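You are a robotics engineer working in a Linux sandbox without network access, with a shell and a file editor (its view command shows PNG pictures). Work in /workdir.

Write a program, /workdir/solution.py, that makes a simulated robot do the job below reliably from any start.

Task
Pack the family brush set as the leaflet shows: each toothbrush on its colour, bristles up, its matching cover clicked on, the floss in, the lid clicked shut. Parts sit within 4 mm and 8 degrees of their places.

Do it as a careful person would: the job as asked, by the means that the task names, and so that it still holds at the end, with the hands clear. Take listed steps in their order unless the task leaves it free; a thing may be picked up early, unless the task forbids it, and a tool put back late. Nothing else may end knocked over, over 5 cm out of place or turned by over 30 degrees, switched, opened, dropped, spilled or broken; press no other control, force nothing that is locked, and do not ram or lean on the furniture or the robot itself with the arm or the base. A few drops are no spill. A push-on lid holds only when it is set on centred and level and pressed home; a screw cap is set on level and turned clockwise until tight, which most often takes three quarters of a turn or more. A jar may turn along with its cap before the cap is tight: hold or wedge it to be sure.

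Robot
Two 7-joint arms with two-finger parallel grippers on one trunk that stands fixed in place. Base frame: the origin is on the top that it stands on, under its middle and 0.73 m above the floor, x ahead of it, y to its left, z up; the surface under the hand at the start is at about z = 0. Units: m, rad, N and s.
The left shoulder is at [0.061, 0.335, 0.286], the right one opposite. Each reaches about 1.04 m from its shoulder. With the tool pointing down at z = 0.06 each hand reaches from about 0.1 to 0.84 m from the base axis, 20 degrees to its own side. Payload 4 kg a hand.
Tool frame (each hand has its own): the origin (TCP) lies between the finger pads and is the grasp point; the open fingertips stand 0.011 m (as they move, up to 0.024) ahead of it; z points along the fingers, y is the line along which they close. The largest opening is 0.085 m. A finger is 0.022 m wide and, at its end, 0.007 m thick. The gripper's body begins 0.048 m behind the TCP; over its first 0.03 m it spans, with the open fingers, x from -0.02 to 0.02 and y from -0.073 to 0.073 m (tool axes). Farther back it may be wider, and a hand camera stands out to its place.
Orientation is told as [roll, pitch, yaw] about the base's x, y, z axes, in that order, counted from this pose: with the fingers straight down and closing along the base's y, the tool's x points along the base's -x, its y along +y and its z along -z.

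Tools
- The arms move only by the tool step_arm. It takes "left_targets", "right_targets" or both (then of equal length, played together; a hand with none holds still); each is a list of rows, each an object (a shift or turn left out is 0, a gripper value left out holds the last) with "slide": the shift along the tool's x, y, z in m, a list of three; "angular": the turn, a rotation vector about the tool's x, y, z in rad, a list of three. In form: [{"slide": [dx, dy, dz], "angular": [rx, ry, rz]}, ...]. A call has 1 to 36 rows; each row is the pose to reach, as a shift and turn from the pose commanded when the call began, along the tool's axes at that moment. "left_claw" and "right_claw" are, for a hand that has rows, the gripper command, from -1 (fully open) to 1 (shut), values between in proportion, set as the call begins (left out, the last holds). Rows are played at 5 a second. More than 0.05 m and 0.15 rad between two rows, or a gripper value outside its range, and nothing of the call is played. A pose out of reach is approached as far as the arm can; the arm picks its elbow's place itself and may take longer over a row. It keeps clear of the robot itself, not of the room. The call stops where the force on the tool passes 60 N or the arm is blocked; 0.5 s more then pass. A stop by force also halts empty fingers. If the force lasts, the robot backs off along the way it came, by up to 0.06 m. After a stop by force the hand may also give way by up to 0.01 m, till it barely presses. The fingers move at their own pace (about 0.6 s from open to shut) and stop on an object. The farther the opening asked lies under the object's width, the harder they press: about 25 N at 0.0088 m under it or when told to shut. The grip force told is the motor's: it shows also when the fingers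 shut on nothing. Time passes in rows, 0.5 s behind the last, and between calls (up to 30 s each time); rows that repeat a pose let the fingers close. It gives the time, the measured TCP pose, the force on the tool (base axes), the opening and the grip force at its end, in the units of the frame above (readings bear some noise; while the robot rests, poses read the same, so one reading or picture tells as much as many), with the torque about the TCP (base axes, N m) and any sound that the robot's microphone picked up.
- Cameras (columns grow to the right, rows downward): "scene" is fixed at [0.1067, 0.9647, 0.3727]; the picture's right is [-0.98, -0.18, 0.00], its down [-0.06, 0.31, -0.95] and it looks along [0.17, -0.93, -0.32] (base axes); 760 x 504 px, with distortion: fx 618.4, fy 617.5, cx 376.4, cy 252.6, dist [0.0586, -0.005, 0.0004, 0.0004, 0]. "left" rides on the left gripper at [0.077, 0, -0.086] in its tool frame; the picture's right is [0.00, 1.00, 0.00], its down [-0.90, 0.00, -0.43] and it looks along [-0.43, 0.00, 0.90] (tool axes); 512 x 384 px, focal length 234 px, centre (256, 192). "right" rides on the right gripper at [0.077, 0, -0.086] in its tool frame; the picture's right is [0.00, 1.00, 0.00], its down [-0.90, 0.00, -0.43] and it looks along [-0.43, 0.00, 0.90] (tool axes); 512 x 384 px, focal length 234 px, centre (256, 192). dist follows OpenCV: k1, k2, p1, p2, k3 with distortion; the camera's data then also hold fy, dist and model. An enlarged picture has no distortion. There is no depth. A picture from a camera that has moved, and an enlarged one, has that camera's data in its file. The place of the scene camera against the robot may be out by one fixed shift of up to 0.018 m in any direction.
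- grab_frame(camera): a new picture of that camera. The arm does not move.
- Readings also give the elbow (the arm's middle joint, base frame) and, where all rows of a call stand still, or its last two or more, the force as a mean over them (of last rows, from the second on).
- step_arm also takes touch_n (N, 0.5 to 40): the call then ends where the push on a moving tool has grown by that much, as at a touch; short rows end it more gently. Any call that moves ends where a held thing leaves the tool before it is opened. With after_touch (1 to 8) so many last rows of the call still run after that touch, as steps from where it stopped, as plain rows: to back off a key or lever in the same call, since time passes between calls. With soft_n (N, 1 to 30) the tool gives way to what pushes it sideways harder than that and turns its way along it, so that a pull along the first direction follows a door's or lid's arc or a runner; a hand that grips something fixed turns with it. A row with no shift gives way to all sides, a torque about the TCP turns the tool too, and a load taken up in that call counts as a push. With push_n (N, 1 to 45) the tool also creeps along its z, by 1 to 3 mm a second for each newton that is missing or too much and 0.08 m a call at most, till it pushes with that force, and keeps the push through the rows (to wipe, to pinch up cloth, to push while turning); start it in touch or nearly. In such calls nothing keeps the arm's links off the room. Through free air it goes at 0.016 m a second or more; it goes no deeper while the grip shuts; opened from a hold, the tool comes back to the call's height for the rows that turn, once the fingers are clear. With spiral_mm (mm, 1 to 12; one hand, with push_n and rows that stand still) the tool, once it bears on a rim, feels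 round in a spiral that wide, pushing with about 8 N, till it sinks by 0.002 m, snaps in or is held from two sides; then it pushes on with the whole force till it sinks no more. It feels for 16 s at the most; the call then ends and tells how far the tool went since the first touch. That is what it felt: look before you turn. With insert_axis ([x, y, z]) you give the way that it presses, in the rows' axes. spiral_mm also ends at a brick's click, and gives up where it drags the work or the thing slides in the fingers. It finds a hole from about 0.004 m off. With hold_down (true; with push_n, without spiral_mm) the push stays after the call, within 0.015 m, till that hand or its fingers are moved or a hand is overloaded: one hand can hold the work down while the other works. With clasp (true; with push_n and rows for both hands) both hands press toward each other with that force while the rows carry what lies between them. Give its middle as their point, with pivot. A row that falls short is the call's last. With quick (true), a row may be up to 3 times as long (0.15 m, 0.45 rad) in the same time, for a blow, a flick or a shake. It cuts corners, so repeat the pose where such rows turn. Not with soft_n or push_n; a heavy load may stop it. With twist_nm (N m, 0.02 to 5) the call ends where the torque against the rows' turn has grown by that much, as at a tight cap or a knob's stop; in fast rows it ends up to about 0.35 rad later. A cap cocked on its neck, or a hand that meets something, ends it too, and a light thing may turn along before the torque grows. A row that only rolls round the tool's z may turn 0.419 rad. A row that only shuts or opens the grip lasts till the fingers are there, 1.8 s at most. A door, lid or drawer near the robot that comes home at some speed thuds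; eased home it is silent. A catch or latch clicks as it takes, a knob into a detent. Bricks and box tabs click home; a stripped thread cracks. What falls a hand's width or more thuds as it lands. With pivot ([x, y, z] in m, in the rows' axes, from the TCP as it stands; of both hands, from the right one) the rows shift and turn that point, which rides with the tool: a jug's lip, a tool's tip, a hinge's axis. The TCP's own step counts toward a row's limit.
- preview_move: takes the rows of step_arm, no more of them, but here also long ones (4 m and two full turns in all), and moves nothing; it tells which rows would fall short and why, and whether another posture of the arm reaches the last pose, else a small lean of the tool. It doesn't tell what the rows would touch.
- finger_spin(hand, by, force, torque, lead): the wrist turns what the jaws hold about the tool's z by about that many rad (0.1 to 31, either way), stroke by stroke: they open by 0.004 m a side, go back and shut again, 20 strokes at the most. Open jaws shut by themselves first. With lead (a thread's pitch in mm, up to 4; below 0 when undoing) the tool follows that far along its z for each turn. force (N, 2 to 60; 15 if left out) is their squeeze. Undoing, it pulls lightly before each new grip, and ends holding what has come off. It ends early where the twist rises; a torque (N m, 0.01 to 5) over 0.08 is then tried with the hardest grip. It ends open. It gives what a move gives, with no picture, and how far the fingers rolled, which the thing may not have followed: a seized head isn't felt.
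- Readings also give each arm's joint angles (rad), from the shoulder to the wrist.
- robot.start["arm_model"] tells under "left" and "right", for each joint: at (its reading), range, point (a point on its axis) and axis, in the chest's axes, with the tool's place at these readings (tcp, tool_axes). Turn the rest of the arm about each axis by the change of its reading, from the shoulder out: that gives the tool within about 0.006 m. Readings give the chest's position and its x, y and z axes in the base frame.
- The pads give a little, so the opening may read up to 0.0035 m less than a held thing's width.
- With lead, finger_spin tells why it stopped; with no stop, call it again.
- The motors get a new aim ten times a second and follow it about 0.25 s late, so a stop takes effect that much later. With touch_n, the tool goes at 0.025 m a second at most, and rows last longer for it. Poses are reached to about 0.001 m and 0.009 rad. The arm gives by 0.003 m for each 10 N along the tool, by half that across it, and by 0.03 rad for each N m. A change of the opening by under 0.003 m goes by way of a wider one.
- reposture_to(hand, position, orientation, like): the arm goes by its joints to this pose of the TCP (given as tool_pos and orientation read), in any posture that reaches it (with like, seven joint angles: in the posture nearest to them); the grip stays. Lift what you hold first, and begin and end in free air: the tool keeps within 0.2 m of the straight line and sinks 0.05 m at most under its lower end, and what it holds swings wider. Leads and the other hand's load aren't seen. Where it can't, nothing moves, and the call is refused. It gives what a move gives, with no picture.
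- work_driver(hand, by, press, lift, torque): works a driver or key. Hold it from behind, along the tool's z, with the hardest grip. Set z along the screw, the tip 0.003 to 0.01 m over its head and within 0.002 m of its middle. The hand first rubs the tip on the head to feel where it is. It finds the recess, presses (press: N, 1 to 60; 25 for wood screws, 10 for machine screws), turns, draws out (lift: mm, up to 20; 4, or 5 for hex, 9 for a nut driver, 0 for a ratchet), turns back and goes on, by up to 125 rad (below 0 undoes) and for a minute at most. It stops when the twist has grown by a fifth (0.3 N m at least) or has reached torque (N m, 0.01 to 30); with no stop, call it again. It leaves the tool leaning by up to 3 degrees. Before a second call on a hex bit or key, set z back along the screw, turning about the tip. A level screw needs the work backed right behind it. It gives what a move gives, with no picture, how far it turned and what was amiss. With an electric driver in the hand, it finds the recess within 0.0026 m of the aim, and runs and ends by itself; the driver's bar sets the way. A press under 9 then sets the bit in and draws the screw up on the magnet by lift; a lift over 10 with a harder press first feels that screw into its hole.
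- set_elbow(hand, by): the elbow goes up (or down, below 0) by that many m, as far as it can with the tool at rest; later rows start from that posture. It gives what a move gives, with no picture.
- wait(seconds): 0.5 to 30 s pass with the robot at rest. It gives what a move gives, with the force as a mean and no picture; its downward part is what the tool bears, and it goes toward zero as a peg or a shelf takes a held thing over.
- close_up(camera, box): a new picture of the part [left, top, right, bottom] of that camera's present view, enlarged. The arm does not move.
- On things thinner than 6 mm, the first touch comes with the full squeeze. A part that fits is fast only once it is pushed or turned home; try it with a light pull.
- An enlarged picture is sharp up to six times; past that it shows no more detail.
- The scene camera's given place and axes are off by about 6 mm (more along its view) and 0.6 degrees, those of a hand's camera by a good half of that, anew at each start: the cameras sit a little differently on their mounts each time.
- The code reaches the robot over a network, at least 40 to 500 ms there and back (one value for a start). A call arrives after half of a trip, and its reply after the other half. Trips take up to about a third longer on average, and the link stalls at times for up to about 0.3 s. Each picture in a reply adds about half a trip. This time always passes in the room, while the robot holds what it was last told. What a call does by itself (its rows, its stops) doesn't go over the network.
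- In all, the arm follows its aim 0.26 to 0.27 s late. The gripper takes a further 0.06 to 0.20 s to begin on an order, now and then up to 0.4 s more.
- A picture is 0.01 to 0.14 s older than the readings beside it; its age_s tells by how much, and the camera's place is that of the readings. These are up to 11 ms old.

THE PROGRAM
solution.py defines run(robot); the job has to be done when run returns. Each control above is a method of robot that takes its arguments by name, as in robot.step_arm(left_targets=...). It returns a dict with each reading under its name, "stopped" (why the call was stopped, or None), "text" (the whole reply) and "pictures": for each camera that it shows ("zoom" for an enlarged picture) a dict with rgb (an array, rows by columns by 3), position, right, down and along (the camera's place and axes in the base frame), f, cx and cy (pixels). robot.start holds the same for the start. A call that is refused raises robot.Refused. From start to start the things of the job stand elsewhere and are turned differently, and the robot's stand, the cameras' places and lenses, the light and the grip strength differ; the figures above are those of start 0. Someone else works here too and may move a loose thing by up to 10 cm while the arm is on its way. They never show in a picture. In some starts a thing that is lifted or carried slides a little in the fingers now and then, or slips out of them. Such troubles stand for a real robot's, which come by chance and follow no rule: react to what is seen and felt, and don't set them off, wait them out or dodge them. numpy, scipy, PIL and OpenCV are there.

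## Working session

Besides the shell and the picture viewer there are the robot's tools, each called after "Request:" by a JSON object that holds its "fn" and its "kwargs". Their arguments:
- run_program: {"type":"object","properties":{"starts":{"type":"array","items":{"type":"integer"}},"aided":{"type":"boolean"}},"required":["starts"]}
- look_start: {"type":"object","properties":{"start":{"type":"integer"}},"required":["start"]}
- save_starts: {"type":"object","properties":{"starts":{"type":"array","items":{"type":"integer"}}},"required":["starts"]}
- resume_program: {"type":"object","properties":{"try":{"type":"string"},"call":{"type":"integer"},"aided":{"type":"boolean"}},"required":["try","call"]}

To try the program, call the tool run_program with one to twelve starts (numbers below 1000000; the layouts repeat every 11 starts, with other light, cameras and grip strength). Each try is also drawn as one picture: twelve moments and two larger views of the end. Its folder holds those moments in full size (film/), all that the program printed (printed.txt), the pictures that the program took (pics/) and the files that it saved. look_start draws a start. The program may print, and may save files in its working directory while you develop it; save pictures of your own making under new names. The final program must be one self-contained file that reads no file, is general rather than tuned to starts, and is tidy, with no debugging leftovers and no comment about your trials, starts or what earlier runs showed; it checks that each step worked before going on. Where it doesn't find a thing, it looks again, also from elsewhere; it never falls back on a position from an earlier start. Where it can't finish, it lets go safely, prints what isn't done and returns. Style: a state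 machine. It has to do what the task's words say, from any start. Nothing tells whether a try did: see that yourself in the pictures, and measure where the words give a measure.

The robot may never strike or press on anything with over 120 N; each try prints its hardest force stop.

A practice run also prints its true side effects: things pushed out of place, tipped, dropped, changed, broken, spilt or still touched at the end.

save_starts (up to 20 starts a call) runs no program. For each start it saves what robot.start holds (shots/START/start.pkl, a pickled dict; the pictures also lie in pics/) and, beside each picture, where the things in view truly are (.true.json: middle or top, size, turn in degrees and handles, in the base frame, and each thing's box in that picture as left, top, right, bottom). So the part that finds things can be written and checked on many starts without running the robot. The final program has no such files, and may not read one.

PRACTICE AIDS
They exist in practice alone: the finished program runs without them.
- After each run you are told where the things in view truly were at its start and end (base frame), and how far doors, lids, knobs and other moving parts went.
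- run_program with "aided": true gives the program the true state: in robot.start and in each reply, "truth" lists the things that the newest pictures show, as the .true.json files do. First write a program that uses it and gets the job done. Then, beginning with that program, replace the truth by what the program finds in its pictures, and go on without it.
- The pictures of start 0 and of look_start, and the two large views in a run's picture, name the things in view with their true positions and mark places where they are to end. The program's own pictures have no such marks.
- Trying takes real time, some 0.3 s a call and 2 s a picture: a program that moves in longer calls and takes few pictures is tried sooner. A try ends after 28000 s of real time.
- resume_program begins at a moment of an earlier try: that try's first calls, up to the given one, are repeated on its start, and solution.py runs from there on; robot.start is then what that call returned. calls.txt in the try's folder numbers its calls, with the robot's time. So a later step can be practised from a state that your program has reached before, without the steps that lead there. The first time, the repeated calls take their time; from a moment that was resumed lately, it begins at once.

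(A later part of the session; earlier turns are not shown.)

```bash
cd /workdir; sed -n '/^SEAT green cover/,$p' runs/017_start6/debug.txt | cut -c1-170 | head -36; echo =====; sed -n '/^SEAT green cover/,$p' runs/017_start1/debug.txt | cut -c1-170 | head -32;  grep -h "in hand" runs/017_start[03]/debug.txt | cut -c12-200
```

```text
SEAT green cover call 383 t 448
   look_at_brush green brush pics [75] [-0.2  0.1  0. ] rot [-0.  0. -0.] share 0.98/150 
   in hand: chosen [ 0.6 -0.2  0.2] rot [-0.  0.  0.] ['0.96', '0.95', '0.96', '0.96'] slid [ 0.8 -0.2  0.1] rot [-0.   0.9  0. ] pic 76 bias [ 0.5  0.3 -0. ]
      step feel [ 279.6 -107.7   51.2]
      step 391 [ 278.7 -108.6   52.2] F [1.5 0.4 2.4] w 18.7  
      step 392 [ 278.8 -108.6   52. ] F [0.5 0.7 4.3] w 18.7  
      step 393 [ 279.  -108.8   51.9] F [-0.3  1.5  5.6] w 18.7  
      step 394 [ 279.1 -109.    51.8] F [0.7 1.1 7.1] w 18.7  
      step 395 [ 279.4 -109.2   51.9] F [-0.2  0.4  9.5] w 18.7  
      step 396 [ 279.7 -109.3   51.7] F [ 0.1  0.4 11.7] w 18.7  
      step 397 [ 279.8 -109.5   51.6] F [ 2.   1.3 12.4] w 18.7  
      step 398 [ 280.3 -109.6   50.9] F [ 0.   2.6 14.7] w 18.7  snap
      step 399 [ 280.2 -109.6   51.1] F [ 0.8 -0.7  8.1] w 18.7  
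      SHORT the left arm fell short by 4 mm and 0.00 rad from [ 280.  -110.1   51. ] yaw -88.7 tilt 179.5 to [ 280.  -109.7   55.4] yaw -88.7 tilt 179.5 at [ 279.9 -110.1
!! Could not put it in its place and press it home (green cover): the left arm fell short by 4 mm and 0.00 rad
RECOVER green cover call 399 t 465
      step feel [ 280.2 -109.6   19.9]
      step 400 [ 279.6 -109.1   51.6] F [ 1.2 -0.1  1.8] w 18.7 stopped in row 3 (left hand):  
      step 401 [ 279.6 -107.8   51.6] F [-0.7 -1.3  0.6] w 18.7  
      step 402 [ 279.7 -107.7   52.1] F [0.3 0.3 1. ] w 22.2  
VERIFY green cover call 403 t 470
   verify green brush pics [77, 78, 79] seat[ 1.9 -0.2 -0.2] rot [ 0. -0.  1.] share 0.40/406 TRUE [278. -30.  26.] yaw -89.0 tilt 0
SEARCH green cover call 413 t 476
   examine green cover pics [80, 81, 82] seat[ 0.4 -1.3  0.1] rot [ 0.  -0.   1.2] share 0.96/214 TRUE [ 279. -106.   28.] yaw -89.0 tilt 0
SEARCH green brush call 423 t 483
   examine green brush pics [83, 84, 85] seat[ 0.5  0.4 -2.7] rot [-150.1   -1.     1.3] share 0.96/233 TRUE [278. -30.  26.] yaw -89.0 tilt 0
PICK green brush call 433 t 489
!! Could not take it (green brush): no grip reaches it
RECOVER green brush call 433 t 489
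      step 434 [320.2  26.6 170.2] F [-0.2  0.1  0.5] w 85.1  
SEARCH green brush call 434 t 491
   examine green brush pics [86, 87, 88] seat[ 0.4  0.1 -1.5] rot [-150.9   -1.     1.4] share 0.95/240 TRUE [278. -30.  26.] yaw -89.0 tilt 0
PICK green brush call 444 t 496
!! Could not take it (green brush): no grip reaches it
RECOVER green brush call 444 t 496
      step 445 [207.4 -40.1 168.8] F [0.2 0.2 0.6] w 85.1  
=====
SEAT green cover call 429 t 527
   look_at_brush green brush pics [83] [0.  0.1 0. ] rot [-0.  0.  0.] share 0.93/172 
   in hand: chosen [-0.1  0.   0. ] rot [0. 0. 0.] ['0.94', '0.94', '0.94', '0.94'] slid [-0.1  0.   0. ] rot [-0.   0.1  0. ] pic 84 bias [ 0.7 -0.7 -0.3]
      step feel [277.6  84.4  54.8]
      step 437 [277.6  84.1  55.3] F [-0.4 -0.4  1.8] w 18.6  
      step 438 [277.8  84.4  55.1] F [-0.4 -0.4  5.5] w 18.6  
      step 439 [278.1  84.5  55.1] F [ 0.2 -0.8  5.4] w 18.6  
      step 440 [278.2  84.2  53.9] F [-0.7 -0.1  8.1] w 18.6  snap
      step 441 [278.   84.4  54.1] F [ 0.7 -0.9  3.5] w 18.6  
      step steer [277.8  83.3  54.1]
      step 442 [277.9  83.8  54. ] F [-0.8  1.6  3.4] w 18.6  
      step 443 [277.9  83.6  53.9] F [0.3 1.1 2.9] w 18.6  
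      step 444 [278.2  83.5  53.2] F [-0.5 -0.5  1.1] w 22.3  
VERIFY green cover call 445 t 547
   verify green cover pics [85, 86, 87] seat[ 0.4 -0.1 -0. ] rot [-0.   0.  -0.6] share 0.97/120 TRUE [278.  93.  28.] yaw 89.0 tilt 0
PICK pink cover call 456 t 556
   plan left cost 1.3 grip [11.  -0.  25.5] z [-0.3, 0.0, -0.96] x [0.96, -0.0, -0.3] w 19 open 35 SEAT (2 calls)
   pick pink cover pics [88] [-0. -0.  0.] rot [0. 0. 0.] share 0.95/108 TRUE [455. 171.  15.] yaw 133.0 tilt 28 bias [-1.3 -0.1 -0. ]
      step feel [459.4 178.3  41.2]
      step 465 [459.1 178.1  41. ] F [ 0.4  0.7 -0.1] w 35.2  
      step 466 [459.1 178.3  41. ] F [0.3 0.1 0.9] w 18.9  
SEAT pink cover call 467 t 574
   look_at_brush pink brush pics [89] [-0.4 -0.   0. ] rot [-0.   0.   0.1] share 0.93/177 
   in hand: chosen [-0. -0.  0.] rot [-0.  0.  0.] ['0.91', '0.91', '0.91', '0.91'] slid [-0.4 -0.  -0.2] rot [0.  0.5 0. ] pic 90 bias [ 0.7 -0.8 -0.2]
      step feel [307.1  80.7  53.2]
      step 476 [306.4  81.2  54. ] F [ 0.1 -0.5  2.8] w 18.9  
      step 477 [306.4  81.   53.8] F [0.7 0.2 2.5] w 18.9  
      step 478 [306.6  80.8  53.6] F [-0.4  0.5  5.6] w 18.9  
      step 479 [306.8  80.5  53.2] F [-1.1  0.7  6.9] w 18.9  
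      step 480 [307.1  80.1  53. ] F [-0.2  0.5 11.2] w 18.9  
      step 481 [307.4  79.6  52.3] F [-0.5 -0.3 11.5] w 18.9  snap
      step 482 [307.3  79.7  52.5] F [ 0.  -0.3  2.8] w 18.9  
 chosen [-0.2  0.   0.1] rot [0.  0.1 0. ] ['0.84', '0.85', '0.85', '0.85'] slid [-0.2  0.   0.4] rot [0.  0.2 0. ] pic 48 bias [-1.2  0.8  0.1]
 chosen [ 1.6  0.  -2.1] rot [ 0.   1.8 -0. ] ['0.92', '0.99', '0.94', '0.95'] slid [ 1.6  0.  -2.1] rot [ 0.   1.8 -0. ] pic 53 bias [-0.4 -0.5  0.5]
 chosen [0.2 0.1 0.1] rot [-0.   0.   0.1] ['0.85', '0.85', '0.85', '0.85'] slid [0.4 0.  0.7] rot [0.  0.3 0.1] pic 58 bias [-1.   1.1  0.3]
 chosen [ 0.1 -0.  -0. ] rot [-0.   0.  -0.1] ['0.79', '0.77', '0.79', '0.78'] slid [ 0.  -0.  -0.8] rot [-0.   0.5 -0.1] pic 63 bias [-1.   1.  -0.1]
 chosen [0.1 0.  0. ] rot [ 0.  0. -0.] ['0.94', '0.98', '0.92', '0.90'] slid [ 0.3  0.  -0.1] rot [ 0.  -0.4 -0. ] pic 73 bias [-1.1  0.8 -0. ]
 chosen [0.2 0.  0.1] rot [ 0.  0. -0.] ['0.93', '0.93', '0.98', '0.95'] slid [0.3 0.  0. ] rot [-0. -1. -0.] pic 79 bias [-1.2  0.8  0.1]
 chosen [-0. -0. -0.] rot [-0.  0.  0.] ['0.91', '0.91', '0.94', '0.96'] slid [-0.1 -0.   0. ] rot [ 0.   0.9 -0. ] pic 89 bias [-1.1  0.7 -0. ]
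 chosen [-0.1  0.1  0.1] rot [ 0. -0.  0.] ['0.98', '0.97', '0.97', '0.95'] slid [-0.2  0.1 -0. ] rot [0.  0.2 0. ] pic 99 bias [-0.4  0.   0.7]
 chosen [ 0.1  0.1 -0. ] rot [0.  0.  0.1] ['0.91', '0.94', '0.95', '0.80'] slid [0.8 0.1 1.8] rot [-0.   3.6  0. ] pic 49 bias [0.1 0.2 0.4]
 chosen [ 1.5 -0.  -0.3] rot [-0.   2.7 -0. ] ['0.88', '0.98', '0.99', '0.93'] slid [2.1 0.  0.7] rot [ 0.   4.9 -0.1] pic 54 bias [0.1 0.3 0.7]
 chosen [-0.2  0.1  0.1] rot [-0.   0.1  0.1] ['0.85', '0.85', '0.83', '0.84'] slid [-0.1  0.1  0.8] rot [-0.   0.4  0.1] pic 62 bias [ 0.3  1.  -0.2]
 chosen [-0.1  0.1  0.2] rot [ 0.   0.2 -0.1] ['0.90', '0.92', '0.92', '0.62'] slid [-0.3  0.1  0.5] rot [ 0.   0.3 -0.1] pic 67 bias [ 0.4  0.8 -0.2]
 chosen [0.4 0.  0.2] rot [-0.  0.  0.] ['0.89', '0.91', '0.91', '0.85'] slid [0.5 0.  0.2] rot [-0.  -0.6  0. ] pic 77 bias [-0.2  0.8  0.1]
 chosen [0.2 0.  0.1] rot [ 0.  0. -0.] ['0.96', '0.96', '0.96', '0.96'] slid [0.1 0.  0.2] rot [ 0. -0. -0.] pic 91 bias [ 0.6  1.4 -0.1]
 chosen [0.1 0.  0. ] rot [-0.  0.  0.] ['0.93', '0.93', '0.91', '0.89'] slid [0.1 0.  0. ] rot [-0.   0.2  0. ] pic 97 bias [0.3 0.8 0.3]
 chosen [ 0.2 -0.   0.1] rot [-0.  0.  0.] ['0.96', '0.94', '0.92', '0.94'] slid [ 0.3 -0.   0. ] rot [-0.   0.3  0. ] pic 113 bias [ 0.4  0.8 -0.1]
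 chosen [-0.3  0.5  0.2] rot [-0.1 -0.   0. ] ['0.88', '0.87', '0.88', '0.89'] slid [-0.3  0.2  0.5] rot [-2.  -0.   0.1] pic 124 bias [-0.   0.1  0.4]
```

```bash
cd /workdir && ls -la . src dev && wc -l src/* && cat src/10_geometry.py src/15_models.py
```

```text
.:
total 124
drwxr-xr-x  9 agent agent  4096 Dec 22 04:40 .
drwxr-xr-x 22 root  root   4096 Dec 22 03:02 ..
drwxr-xr-x  2 agent agent  4096 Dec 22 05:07 __pycache__
-rwxr-xr-x  1 agent agent   198 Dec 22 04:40 build
drwxr-xr-x  2 agent agent  4096 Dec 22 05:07 dev
drwxr-xr-x  2 agent agent  4096 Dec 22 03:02 pics
-rwxr-xr-x  1 agent agent    75 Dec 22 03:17 py
drwxr-xr-x 30 agent agent  4096 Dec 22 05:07 runs
drwxr-xr-x 13 agent agent  4096 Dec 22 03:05 shots
-rw-r--r--  1 agent agent 80305 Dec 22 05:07 solution.py
drwxr-xr-x  2 agent agent  4096 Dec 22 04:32 src
drwxr-xr-x  3 agent agent  4096 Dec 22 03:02 start0

dev:
total 52
drwxr-xr-x 2 agent agent 4096 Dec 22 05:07 .
drwxr-xr-x 9 agent agent 4096 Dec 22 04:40 ..
-rw-r--r-- 1 agent agent 2545 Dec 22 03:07 base.py
-rw-r--r-- 1 agent agent  285 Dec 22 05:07 ed.py
-rw-r--r-- 1 agent agent 1483 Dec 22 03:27 exp.py
-rw-r--r-- 1 agent agent  998 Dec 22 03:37 exp2.py
-rw-r--r-- 1 agent agent 1699 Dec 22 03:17 geo.py
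-rw-r--r-- 1 agent agent 6178 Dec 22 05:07 hooks.py
-rw-r--r-- 1 agent agent 2115 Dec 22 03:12 kin.py
-rw-r--r-- 1 agent agent 2827 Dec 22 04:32 lib.py
-rw-r--r-- 1 agent agent  307 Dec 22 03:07 mont.py
-rwxr-xr-x 1 agent agent  187 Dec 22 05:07 show.sh

src:
total 100
drwxr-xr-x 2 agent agent  4096 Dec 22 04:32 .
drwxr-xr-x 9 agent agent  4096 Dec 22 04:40 ..
-rw-r--r-- 1 agent agent  3248 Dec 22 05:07 10_geometry.py
-rw-r--r-- 1 agent agent  4542 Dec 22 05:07 15_models.py
-rw-r--r-- 1 agent agent 17719 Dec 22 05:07 20_vision.py
-rw-r--r-- 1 agent agent 12986 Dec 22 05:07 30_motion.py
-rw-r--r-- 1 agent agent  6252 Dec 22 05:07 35_parts.py
-rw-r--r-- 1 agent agent 10712 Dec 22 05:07 38_cell.py
-rw-r--r-- 1 agent agent  5372 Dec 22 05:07 39_plan.py
-rw-r--r-- 1 agent agent 13296 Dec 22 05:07 40_job.py
  125 src/10_geometry.py
   94 src/15_models.py
  325 src/20_vision.py
  263 src/30_motion.py
  129 src/35_parts.py
  194 src/38_cell.py
  103 src/39_plan.py
  279 src/40_job.py
 1512 total
"""Packs the family brush set: brushes, head covers, floss, lid.

Lengths are in metres and angles in radians; poses are 4 x 4 matrices. The case's frame has its origin on the
table under the case's middle, x across the lanes (away from the floss pocket) and y from the heads to the tails.
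A part's frame has its origin in the part's middle, x along it and z out of its top.
"""
import contextlib
import enum
import functools
import itertools
from dataclasses import dataclass, replace

import cv2
import numpy as np
from scipy.optimize import linear_sum_assignment
from scipy.spatial.transform import Rotation

MM = 1e-3
X, Y, Z = np.eye(3)


class Setback(Exception):
    """A step did not work; the job goes on by looking again."""


# ---------------------------------------------------------------------------------------------------- geometry

def shift(x=0.0, y=0.0, z=0.0):
    pose = np.eye(4)
    pose[:3, 3] = x, y, z
    return pose


def turn(vector):
    pose = np.eye(4)
    pose[:3, :3] = cv2.Rodrigues(np.asarray(vector, float))[0]
    return pose


def placed(pose, position):
    pose = pose.copy()
    pose[:3, 3] = position
    return pose


def nudged(pose, step):
    """The pose shifted by step[:3] and turned by step[3:], both along its own axes."""
    return pose @ placed(turn(step[3:]), step[:3])


def raised(pose, height):
    return shift(z=height) @ pose


def inverse(pose):
    result = np.eye(4)
    result[:3, :3] = pose[:3, :3].T
    result[:3, 3] = -pose[:3, :3].T @ pose[:3, 3]
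    return result


def apply(pose, points):
    return np.asarray(points) @ pose[:3, :3].T + pose[:3, 3]


def rotation_vector(pose):
    return Rotation.from_matrix(pose[:3, :3]).as_rotvec()


def gap(first, second):
    """Distance and angle between two poses."""
    between = inverse(first) @ second
    return np.linalg.norm(between[:3, 3]), np.arccos(np.clip((np.trace(between) - 2) / 2, -1, 1))


def unit(vector):
    return vector / np.maximum(np.linalg.norm(vector, axis=-1, keepdims=True), 1e-12)


def wrap(angle):
    return (angle + np.pi) % (2 * np.pi) - np.pi


def swing(source, target):
    """The rotation vector of the shortest turn from one direction to another."""
    axis = np.cross(source, target)
    return unit(axis) * np.arctan2(np.linalg.norm(axis), source @ target)


def heading(pose):
    return np.arctan2(pose[1, 0], pose[0, 0])


def tilt(pose):
    return np.arccos(np.clip(pose[2, 2], -1, 1))


def levelled(pose):
    return placed(turn(heading(pose) * Z), pose[:3, 3])


def corners(x, y, z):
    """The corners of a box given by three ranges in millimetres."""
    return np.array(list(itertools.product(x, y, z)), float) * MM


def lattice(x, y, z, spacing):
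    axes = [np.linspace(low, high, 1 + int(np.ceil((high - low) / spacing))) for low, high in (x, y, z)]
    return np.stack(np.meshgrid(*axes), -1).reshape(-1, 3)


DOWN = np.diag([-1.0, 1.0, -1.0, 1.0])
HALF_TURN = turn(np.pi * Z)


def tool_pose(position, yaw, pitch=0.0):
    """A tool that points down; a positive pitch lifts its camera."""
    return placed(turn(yaw * Z) @ turn(pitch * Y) @ DOWN, position)


def lean_and_yaw(tool):
    lean = swing(-Z, tool[:3, 2])
    return lean, heading(turn(-lean) @ tool @ DOWN)


# ------------------------------------------------------------------------------------------- the set, as convex pieces

COLOURS = ("orange", "green", "pink", "blue")
LANES = (-27.3, 2.7, 32.7, 62.7)
FLOOR, BOARD_TOP = 13.5, 10.2
LEAFLET_SLOPE, LEAFLET_HEIGHT = 2.2, 0.28
PRINTED_UNDER, SOLID, PRINTED_ON_TOP = -1, 0, 1


@dataclass(frozen=True, eq=False)
class Piece:
    """A convex piece; the cameras look for its outline if it has a tint."""
    points: np.ndarray
    tint: str = None
    layer: int = SOLID

    def at(self, pose):
        return Piece(apply(pose, self.points), self.tint, self.layer)


def around(middle, size):
    return middle - size / 2, middle + size / 2


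def oval(x, y, z):
    angles = np.linspace(0, 2 * np.pi, 12, endpoint=False)
    return np.c_[np.mean(x) + np.ptp(x) / 2 * np.cos(angles), np.mean(y) + np.ptp(y) / 2 * np.sin(angles),
                 np.full(len(angles), z)] * MM


def rounded(x, y, z, radius):
    """A box with rounded edges."""
    core = corners(*((low + radius, high - radius) for low, high in (x, y, z)))
    fan = unit(np.array(list(itertools.product((0, 1), repeat=3))[1:], float))
    return (core[:, None] + radius * MM * np.sign(core - core.mean(0))[:, None] * fan).reshape(-1, 3)


def case_shape(colours):
    pieces = [Piece(corners(x, y, (FLOOR, 28))) for x, y in (((-89, -84), (-106, 106)), ((84, 89), (-106, 106)),
                                                             ((-89, 89), (-106, -101)), ((-89, 89), (101, 106)))]
    for lane, colour in zip(LANES, colours):
        pieces += [Piece(corners(around(lane, 22), y, (FLOOR,)), colour, PRINTED_UNDER)
                   for y in ((-94.2, -54), (-8.2, 49.9))]
        pieces += [Piece(corners(around(lane, 8), (-84, -65), (FLOOR, 20))),
                   Piece(corners(around(lane, 8), (92, 96), (FLOOR, 28)))]
        for y in ((-28, -20), (62, 70)):
            pieces += [Piece(corners(around(lane + side, 3), y, (FLOOR, 31.5))) for side in (-8, 8)]
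            pieces.append(Piece(corners(around(lane, 19), y, (FLOOR, 20))))
    return pieces


CASE_FLOOR = [Piece(corners((-89, 89), (-106, 106), (FLOOR - 0.2,)), "maroon"),
              *(Piece(corners(around(lane, 22), (-54, 96), (FLOOR - 0.1,)), "white") for lane in LANES),
              Piece(corners((-78, -45), (-27, 27), (FLOOR, 18)), "white")]
BOARD = corners((-105, 175), (-400, 400), (0, BOARD_TOP))
FIXTURES = [BOARD, corners((-89, 89), (-106, 106), (BOARD_TOP, FLOOR)), corners((-78, -45), (-27, 27), (FLOOR, 19.5)),
            *(corners(around(x, 18), around(y, 18), (BOARD_TOP, 19)) for x in (-88, 88) for y in (-105, 105)),
            *(corners((-79, 109), around(y, 10), (BOARD_TOP, 23)) for y in (226, 316))]

# Along the handle: place, width, underside, top.
HANDLE = ((-63, 5.2, -4.3, 1.0), (-52, 5.4, -4.2, 1.3), (-35, 9.7, -4.8, 2.4), (-22, 12.2, -5.2, 2.5),
          (-10, 12.3, -5.4, 2.3), (22, 10.6, -5.4, 2.3), (55, 12.1, -5.5, 2.6), (75, 9.7, -4.8, 1.6), (90.7, 7.3, -4.5, 0.9))
HEAD_MIDDLE = -76.6


def brush_shape(colour):
    rings = [oval((low, high), around(0, width), place)[:, ::-1] for place, width, low, high in HANDLE]
    pieces = [Piece(np.r_[first, second], colour) for first, second in zip(rings, rings[1:])]
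    pieces.append(Piece(rounded(around(HEAD_MIDDLE, 27.2), around(0, 10.8), (-4.6, -0.5), 1.5), "white"))
    for number in range(-2, 3):
        tuft = corners(around(HEAD_MIDDLE + 4.52 * number, 3.5), around(0, 8.4), (-0.5, 4.5))
        pieces.append(Piece(tuft, "white" if number % 2 else colour))
    return pieces


def cover_shape(colour):
    length = around(0, 36)
    return [Piece(rounded(length, around(0, 19), (3.75, 6.75), 1.4), colour),
            Piece(corners(length, around(0, 19), (-1.2, 3.75)), colour),
            *(Piece(corners(length, around(side, 2.4), (-6.75, 0)), colour) for side in (-8.3, 8.3)),
            *(Piece(oval(around(x, 2), around(0, 2), 6.75), "ink", PRINTED_ON_TOP) for x in (-8, 0, 8))]


def floss_shape():
    letters = (corners(around(-15, 2.6), (-6.6, 5.4), (9,)), corners(around(-8.8, 2.6), (-6.6, 6.4), (9,)),
               oval(around(-1.5, 8.4), (-6.6, 2.5), 9))
    return [Piece(rounded(around(0, 48), around(0, 28), around(0, 18), 3.7), "white"),
            *(Piece(letter, "ink", PRINTED_ON_TOP) for letter in letters)]


def lid_shape():
    """The lid is clear, so the cameras see it by its handle, whose middle is the origin of its frame."""
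    return [Piece(rounded(around(0, 69.5), around(0, 15.6), around(0, 13.7), 3.4), "maroon")]
```

```bash
cd /workdir && cat src/20_vision.py
```

```text
# ------------------------------------------------------------------------------------------------------ vision

# For each tint: its range of hues in degrees, its least saturation in shade and in light, and its least brightness.
HUES = {"orange": ((8, 33), (0.8, 0.5), 25), "green": ((68, 175), (0.42, 0.42), 12), "pink": ((305, 364), (0.33, 0.33), 35),
        "blue": ((205, 255), (0.35, 0.35), 20), "maroon": ((-25, 22), (0.22, 0.22), 30)}
TINTS = (*HUES, "white", "ink")
TINT_NUMBER = {None: 0} | {tint: number + 1 for number, tint in enumerate(TINTS)}

CREAM = np.array([195.0, 185.0, 162.0])
FREE = np.array([0.02, 0.02, 0.01, 0.6, 0.6, 0.6])
NEARLY_LEVEL = np.array([0.02, 0.02, 0.01, 0.002, 0.02, 0.6])
LEVEL = np.array([0.02, 0.02, 0.01, 1e-4, 1e-4, 0.6])
SLIDING = np.array([0.02, 0.02, 1e-4, 1e-4, 1e-4, 0.3])
HELD = np.array([0.0004, 0.0004, 0.0003, 0.002, 0.004, 0.004])
SLID = np.array([0.004, 0.0004, 0.003, 0.002, 0.1, 0.004])
MOUNT_ERROR = np.array([0.004, 0.004, 0.004, 0.006, 0.006, 0.006])
WIDE_SEARCH, NARROW_SEARCH = (8, 6, 4, 3, 2), (3, 2, 1.5, 1.5)


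def sample(image, pixels):
    pixels = pixels.astype(np.float32)
    return cv2.remap(image, pixels[..., 0], pixels[..., 1], cv2.INTER_LINEAR, borderMode=cv2.BORDER_REPLICATE)


def fill(image, polygon, value):
    cv2.fillConvexPoly(image, np.round(np.clip(polygon, -2e4, 2e4) * 16).astype(np.int32), value, shift=4)


def hull(pixels):
    return cv2.convexHull(pixels.astype(np.float32), returnPoints=False)[:, 0]


def finger_pieces(opening):
    inner, tip = opening / 2 / MM - 0.3, fingertip(opening) / MM + 0.7
    finger = [corners((-12, 12), (inner, inner + 8.5), (tip - 39, tip)),
              corners((-12, 12), (inner + 4, inner + 15), (tip - 39, tip - 8)),
              np.r_[corners((-19, 19), (inner, inner + 30), (tip - 50, tip - 36)), corners((-20, 20), (12, 62), (-62,))],
              corners((-22, 36), (0, 45), (-75, -62))]
    return [points * (1, side, 1) for points in finger for side in (-1, 1)]


class Blob:
    """A patch of one tint, as it lies on a level plane."""

    def __init__(self, outline, whole):
        middle, sides, angle = cv2.minAreaRect((outline[:, :2] / MM).astype(np.float32))
        self.outline, self.whole = outline, whole
        self.middle, self.yaw = np.r_[np.multiply(middle, MM), outline[0, 2]], np.radians(angle + 90 * (sides[1] > sides[0]))
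        self.width, self.length = np.sort(sides) * MM

    def misfit(self, length, width):
        return 2 * abs(np.log(self.length / length)) + abs(np.log((self.width + MM) / width)) + 0.3 * (not self.whole)


class Picture:
    """A hand camera's picture, with what is known to hide things in it or to lie behind them."""

    def __init__(self, shot, arm, scenery=()):
        self.arm, self.raw = arm, shot["rgb"]
        axes = Rotation.from_matrix(np.c_[shot["right"], shot["down"], shot["along"]])
        self.nominal = placed(turn(axes.as_rotvec()), shot["position"])
        self.focal, self.centre = shot["f"], np.array([shot["cx"], shot["cy"]]) - 0.5
        self.tool, self.opening = self.nominal @ inverse(CAMERA_ON_TOOL), arm.opening
        self.allow_for(scenery)

    def allow_for(self, scenery):
        """Balances the colours, and notes for each pixel the height and tint of the known thing that shows there."""
        self.rgb = (self.raw * self.arm.gains).astype(np.float32)
        self.likeness = functools.lru_cache(maxsize=None)(self.rate)
        self.tops, self.backdrop = np.zeros((2,) + self.rgb.shape[:2], np.float32)
        for piece in sorted(scenery, key=lambda piece: piece.points[:, 2].max()):
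            self.draw(piece.points, piece.points[:, 2].max(), piece.tint)
        for points in finger_pieces(self.opening):
            self.draw(apply(self.tool, points), 1.0, None)
        self.tops[[0, 1, -2, -1]] = self.tops[:, [0, 1, -2, -1]] = 1.0

    @property
    def camera(self):
        return self.nominal @ self.arm.mount

    def pixels(self, points):
        """Where points, given in the camera's frame, show."""
        return self.centre + self.focal * points[..., :2] / np.maximum(points[..., 2:], 0.005)

    def project(self, points):
        return self.pixels(apply(inverse(self.camera), points))

    def ground(self, pixels, height):
        camera = self.camera
        rays = np.c_[(pixels - self.centre) / self.focal, np.ones(len(pixels))] @ camera[:3, :3].T
        return camera[:3, 3] + rays * (height - camera[2, 3]) / np.minimum(rays[:, 2:], -0.05)

    def draw(self, points, top, tint):
        pixels = self.project(points)
        polygon = pixels[hull(pixels)]
        fill(self.tops, polygon, float(top))
        fill(self.backdrop, polygon, TINT_NUMBER[tint])

    def rate(self, tint):
        """How much each pixel looks like the tint, from 0 to 1. White and ink are judged against their surroundings."""
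        smooth = cv2.GaussianBlur(self.rgb, (0, 0), 0.6)
        hue, saturation, brightness = cv2.split(cv2.cvtColor(smooth, cv2.COLOR_RGB2HSV))

        def contrast(image, operation, size):
            size = int(size * self.focal / self.camera[2, 3]) | 1
            return (image + 25) / (cv2.morphologyEx(image, operation, np.ones((size, size), np.uint8)) + 25)

        if tint == "white":
            margins = [(contrast(smooth.min(2), cv2.MORPH_OPEN, 0.04) - 1.4) / 0.3,
                       (np.interp(brightness, (80, 190), (0.33, 0.22)) - saturation) / 0.2]
        elif tint == "ink":
            margins = [(0.75 - contrast(smooth, cv2.MORPH_CLOSE, 0.006).min(2)) / 0.3]
        else:
            (low, high), least, dimmest = HUES[tint]
            margins = [((high - low) / 2 - np.abs((hue - (low + high) / 2 + 180) % 360 - 180)) / 12,
                       (saturation - np.interp(brightness, (40, 200), least)) / 0.2, (brightness - dimmest) / 20]
        return np.clip(0.5 + np.min(margins, 0), 0, 1).astype(np.float32)

    def blobs(self, tint, height):
        """The tint's patches, and also pairs of near ones, since glare or print may cut one in two."""
        known = cv2.dilate((self.backdrop == TINT_NUMBER[tint]).astype(np.uint8), np.ones((5, 5), np.uint8))
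        mask = (self.likeness(tint) > 0.5) & (self.tops < 1) & (known == 0)
        mask = cv2.morphologyEx(mask.astype(np.uint8), cv2.MORPH_OPEN, np.ones((2, 2), np.uint8))
        hidden = cv2.dilate(self.tops, np.ones((5, 5), np.uint8)) >= 1
        blobs = [Blob(self.ground(contour[:, 0], height), not hidden[contour[:, 0, 1], contour[:, 0, 0]].any())
                 for contour in cv2.findContours(mask, cv2.RETR_EXTERNAL, cv2.CHAIN_APPROX_NONE)[0] if len(contour) > 11]
        blobs = [blob for blob in blobs if 0.008 < blob.length < 0.25]
        return blobs + [Blob(np.r_[first.outline, second.outline], False)
                        for first, second in itertools.combinations(blobs, 2)
                        if np.linalg.norm(first.middle - second.middle) < 1.3 * (first.length + second.length)]

    def outline(self, shape, pose, spacing):
        """Points on the shape's visible outlines, with their outward directions in the picture and their tints."""
        view = inverse(self.camera) @ pose
        facing = view[:3, 2] @ unit(view[:3, 3]) < -0.2
        pieces = sorted((piece for piece in shape if facing or piece.layer != PRINTED_ON_TOP),
                        key=lambda piece: (piece.layer, -np.linalg.norm(apply(view, piece.points.mean(0)))))
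        drawn, found = np.full(self.tops.shape, len(pieces), np.uint8), []
        tints = np.array([TINT_NUMBER[piece.tint] for piece in pieces] + [0])
        for number, piece in enumerate(pieces):
            pixels = self.pixels(apply(view, piece.points))
            ring = hull(pixels)
            fill(drawn, pixels[ring], number)
            if piece.tint:
                following = np.roll(ring, -1)
                sides = pixels[following] - pixels[ring]
                lengths = np.linalg.norm(sides, axis=1)
                along = np.arange(spacing / 2, lengths.sum(), spacing)
                side = np.searchsorted(np.cumsum(lengths), along)
                share = ((np.cumsum(lengths)[side] - along) / lengths[side])[:, None]
                found.append(np.c_[share * piece.points[ring[side]] + (1 - share) * piece.points[following[side]],
                                   unit(sides[side])[:, ::-1] * (1, -1), np.full(len(side), number)])
        points, normals, numbers = np.split(np.concatenate(found), (3, 5), axis=1)
        numbers, pixels = numbers[:, 0].astype(int), self.pixels(apply(view, points))
        inner, outer = (tuple(np.clip(np.round(pixels + step * normals).astype(int)[:, ::-1], 0,
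                                      np.subtract(drawn.shape, 1)).T) for step in (-1.0, 2.0))
        tint, height = tints[numbers], apply(pose, points)[:, 2] + 0.003
        keep = ((drawn[inner] == numbers) & (tints[drawn[outer]] != tint)
                & ((drawn[outer] < numbers) | (drawn[outer] == len(pieces)) & (self.backdrop[outer] != tint))
                & (np.maximum(self.tops[inner], self.tops[outer]) < height))
        return points[keep], normals[keep], tint[keep]


class Edges:
    """The outline of a shape, paired with the nearest edges of the same tint in one picture."""

    def __init__(self, picture, shape, pose, reach):
        self.picture = picture
        self.pixel = max(apply(inverse(picture.camera), pose[:3, 3])[2], 0.05) / picture.focal
        points, normals, tints = picture.outline(shape, pose, max(1.2 * MM / self.pixel, 3))
        pixels = picture.project(apply(pose, points))
        steps = np.arange(-np.ceil(reach / self.pixel) - 1, np.ceil(reach / self.pixel) + 2)
        offsets = np.full(len(points), np.inf)
        for tint, number in TINT_NUMBER.items():
            if (chosen := tints == number).any():
                lines = pixels[chosen, None] + steps[:, None] * normals[chosen, None]
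                profile = sample(picture.likeness(tint), lines)
                before, after = profile[:, :-1], profile[:, 1:]
                leaves = (before > 0.5) & (after <= 0.5) & (sample(picture.tops, lines)[:, 1:] < 0.5)
                places = np.where(leaves, steps[:-1] + (before - 0.5) / np.maximum(before - after, 1e-6), np.inf)
                offsets[chosen] = places[np.arange(len(places)), np.abs(places).argmin(1)]
        found = np.isfinite(offsets)
        self.sought, self.points, self.normals = len(points), points[found], normals[found]
        self.pixels = self.sharpened(pixels[found] + offsets[found, None] * self.normals)

    def sharpened(self, pixels):
        """Moves each edge to where the colour is halfway between its two sides."""
        if not len(pixels):
            return pixels
        profile = sample(self.picture.rgb, pixels[:, None] + np.arange(-2.5, 3)[:, None] * self.normals[:, None])
        contrast = profile[:, 0] - profile[:, -1]
        inside = np.einsum("nsc,nc->ns", profile - profile[:, -1:], contrast) / ((contrast ** 2).sum(1)[:, None] + 1)
        return pixels + np.clip(np.clip(inside, 0, 1).sum(1) - 3, -1.5, 1.5)[:, None] * self.normals

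    def misses(self, pose, mount=None):
        camera = self.picture.camera if mount is None else self.picture.nominal @ mount
        pixels = self.picture.pixels(apply(inverse(camera) @ pose, self.points))
        return ((pixels - self.pixels) * self.normals).sum(1) * self.pixel


def solve(misses, step, spread, noise):
    """Robust least squares; the step is expected to be zero within its spread."""
    for _ in range(2):
        miss = misses(step)
        slopes = np.stack([(misses(step + 1e-5 * axis) - miss) / 1e-5 for axis in np.eye(len(step))], 1)
        change = np.zeros(len(step))
        for _ in range(3):
            weighted = slopes.T / (noise ** 2 + 4 * (miss + slopes @ change) ** 2)
            change = -np.linalg.solve(weighted @ slopes + np.diag(spread ** -2), weighted @ miss + step / spread ** 2)
        step = step + change
    return step


@dataclass
class Fit:
    """A pose, and how many of the outline points that were sought for it lie on an edge."""
    pose: np.ndarray
    hits: int
    sought: int

    @property
    def share(self):
        return self.hits / max(self.sought, 20)

    @property
    def merit(self):
        return self.hits - (self.sought - self.hits)


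def fit(pictures, shape, guess, spread=FREE, reaches=WIDE_SEARCH + NARROW_SEARCH, axes=None):
    """Moves the shape from the guess until its outlines lie on the pictures' edges.

    The spread tells how far it is likely to be off along and about its own axes, or those of another pose.
    """
    axes = guess if axes is None else axes
    offset, step, edges = inverse(axes) @ guess, np.zeros(6), []
    for reach in reaches:
        edges = [Edges(picture, shape, nudged(axes, step) @ offset, reach * MM) for picture in pictures]
        step = solve(lambda step: np.concatenate([each.misses(nudged(axes, step) @ offset) for each in edges]),
                     step, spread, reach * MM / 2)
    pose = nudged(axes, step) @ offset
    return Fit(pose, sum(int((np.abs(each.misses(pose)) < 0.7 * MM).sum()) for each in edges),
               sum(each.sought for each in edges))


def best_fit(pictures, shape, guesses, spread=FREE):
    """The best fit from any of the guesses; exactly level, unless the pictures speak against that."""
    def best(poses, reaches, count=1):
        return sorted((fit(pictures, shape, pose, spread, reaches) for pose in poses), key=lambda each: -each.merit)[:count]

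    poses = [each.pose for each in best(guesses, WIDE_SEARCH, 2)]
    if spread is FREE:
        poses += [poses[0] @ turn(np.pi * axis) for axis in (X, Y, Z)]
    found, = best(poses, NARROW_SEARCH)
    if tilt(found.pose) < 0.2:
        level = fit(pictures, shape, levelled(found.pose), LEVEL, NARROW_SEARCH)
        if level.share > found.share - 0.03:
            return level
    return found


def calibrate(pictures, shape, case):
    """The camera's true place on its mount and the case's pose, from pictures of the case; also the share of hits."""
    alone = np.array([0.01, 0.01, 0.005, 0.02, 0.02, 0.1])
    edges = [Edges(picture, shape, fit([picture], shape, case, alone, (14, 10) + WIDE_SEARCH + NARROW_SEARCH).pose, MM)
             for picture in pictures]

    def misses(step):
        return np.concatenate([each.misses(nudged(case, step[:6]), nudged(np.eye(4), step[6:])) for each in edges])

    step = np.zeros(12)
    for noise in (20, 8, 4):
        step = solve(misses, step, np.r_[0.02, 0.02, 0.001, 1e-4, 1e-4, 0.2, MOUNT_ERROR], noise * MM)
    share = (np.abs(misses(step)) < MM).sum() / max(sum(each.sought for each in edges), 1)
    return nudged(np.eye(4), step[6:]), nudged(case, step[:6]), share


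def white_balance(pictures, case):
    """The gains that give the cream between the lanes' patches its true colour."""
    spots = apply(case, [[(lane * MM + x, y, FLOOR * MM) for x in (-0.005, 0.005) for y in (-0.048, -0.042)]
                         for lane in LANES])
    seen = np.concatenate([sample(picture.raw, picture.project(spots)).reshape(-1, 3) for picture in pictures])
    return CREAM / np.maximum(np.median(seen, 0), 40)


def find_case(picture):
    """How well the case's pattern of patches matches in a wide picture, its pose there and the lanes' colours."""
    cell, half = 0.003, 42
    xs, ys = np.arange(-0.05, 0.75, cell), np.arange(-0.75, 0.75, cell)
    pixels = picture.project(np.stack(np.broadcast_arrays(xs, ys[:, None], FLOOR * MM), -1))
    coloured = sample(np.max([picture.likeness(colour) for colour in COLOURS], 0) * (picture.tops < 1), pixels)
    patches = [piece.points for piece in case_shape(COLOURS) if piece.tint]
    best = (-1, None)
    for yaw in np.radians(np.arange(0, 360, 5)):
        pattern = np.zeros((2 * half + 1,) * 2, np.float32)
        for patch in patches:
            polygon = apply(turn(yaw * Z), patch)[:, :2] / cell + half
            fill(pattern, polygon[hull(polygon)], 1.0)
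        match = cv2.matchTemplate(coloured, pattern - 0.3, cv2.TM_CCORR) / (0.7 * pattern.sum())
        _, score, _, (column, row) = cv2.minMaxLoc(match)
        if score > best[0]:
            best = score, shift(xs[column + half], ys[row + half]) @ turn(yaw * Z)
    spots = picture.project(apply(best[1], [[(lane * MM, y * MM, FLOOR * MM) for y in range(0, 45, 4)] for lane in LANES]))
    votes = np.array([sample(picture.likeness(colour), spots).mean(1) for colour in COLOURS])
    return *best, [COLOURS[number] for number in linear_sum_assignment(-votes.T)[1]]


def find_leaflet(pictures, case):
    """Heights over the relief's cells: behind the board, a steep ramp starts wherever the table is hidden."""
    cell = 4
    xs, ys = (origin + np.arange(0, size, cell) * MM for origin, size in zip(Relief.ORIGIN, Relief.SIZE))
    points = np.stack(np.broadcast_arrays(xs[:, None], ys, 0.0), -1)
    beyond = apply(inverse(case), points)[..., 0] - BOARD[:, 0].max()
    hidden = np.zeros(beyond.shape, bool)
    for picture in pictures:
        pixels = picture.project(points)
        red, green, _ = cv2.split(sample(picture.rgb, pixels) + 8)
        warmth, seen = np.log(red / green), (sample(picture.tops, pixels) < 0.5) & (beyond > 0.008)
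        if (near := seen & (beyond < 0.03)).any():
            warm = cv2.medianBlur((seen & (warmth > np.median(warmth[near]) + 0.15)).astype(np.uint8), 3)
            hidden |= cv2.morphologyEx(warm, cv2.MORPH_OPEN, np.ones((5, 21), np.uint8)) > 0
    ramp = np.minimum(np.cumsum(np.maximum.accumulate(hidden, 0), 0) * cell * MM * LEAFLET_SLOPE, LEAFLET_HEIGHT)
    return cv2.resize(ramp.astype(np.float32), Relief.SIZE[::-1])
```

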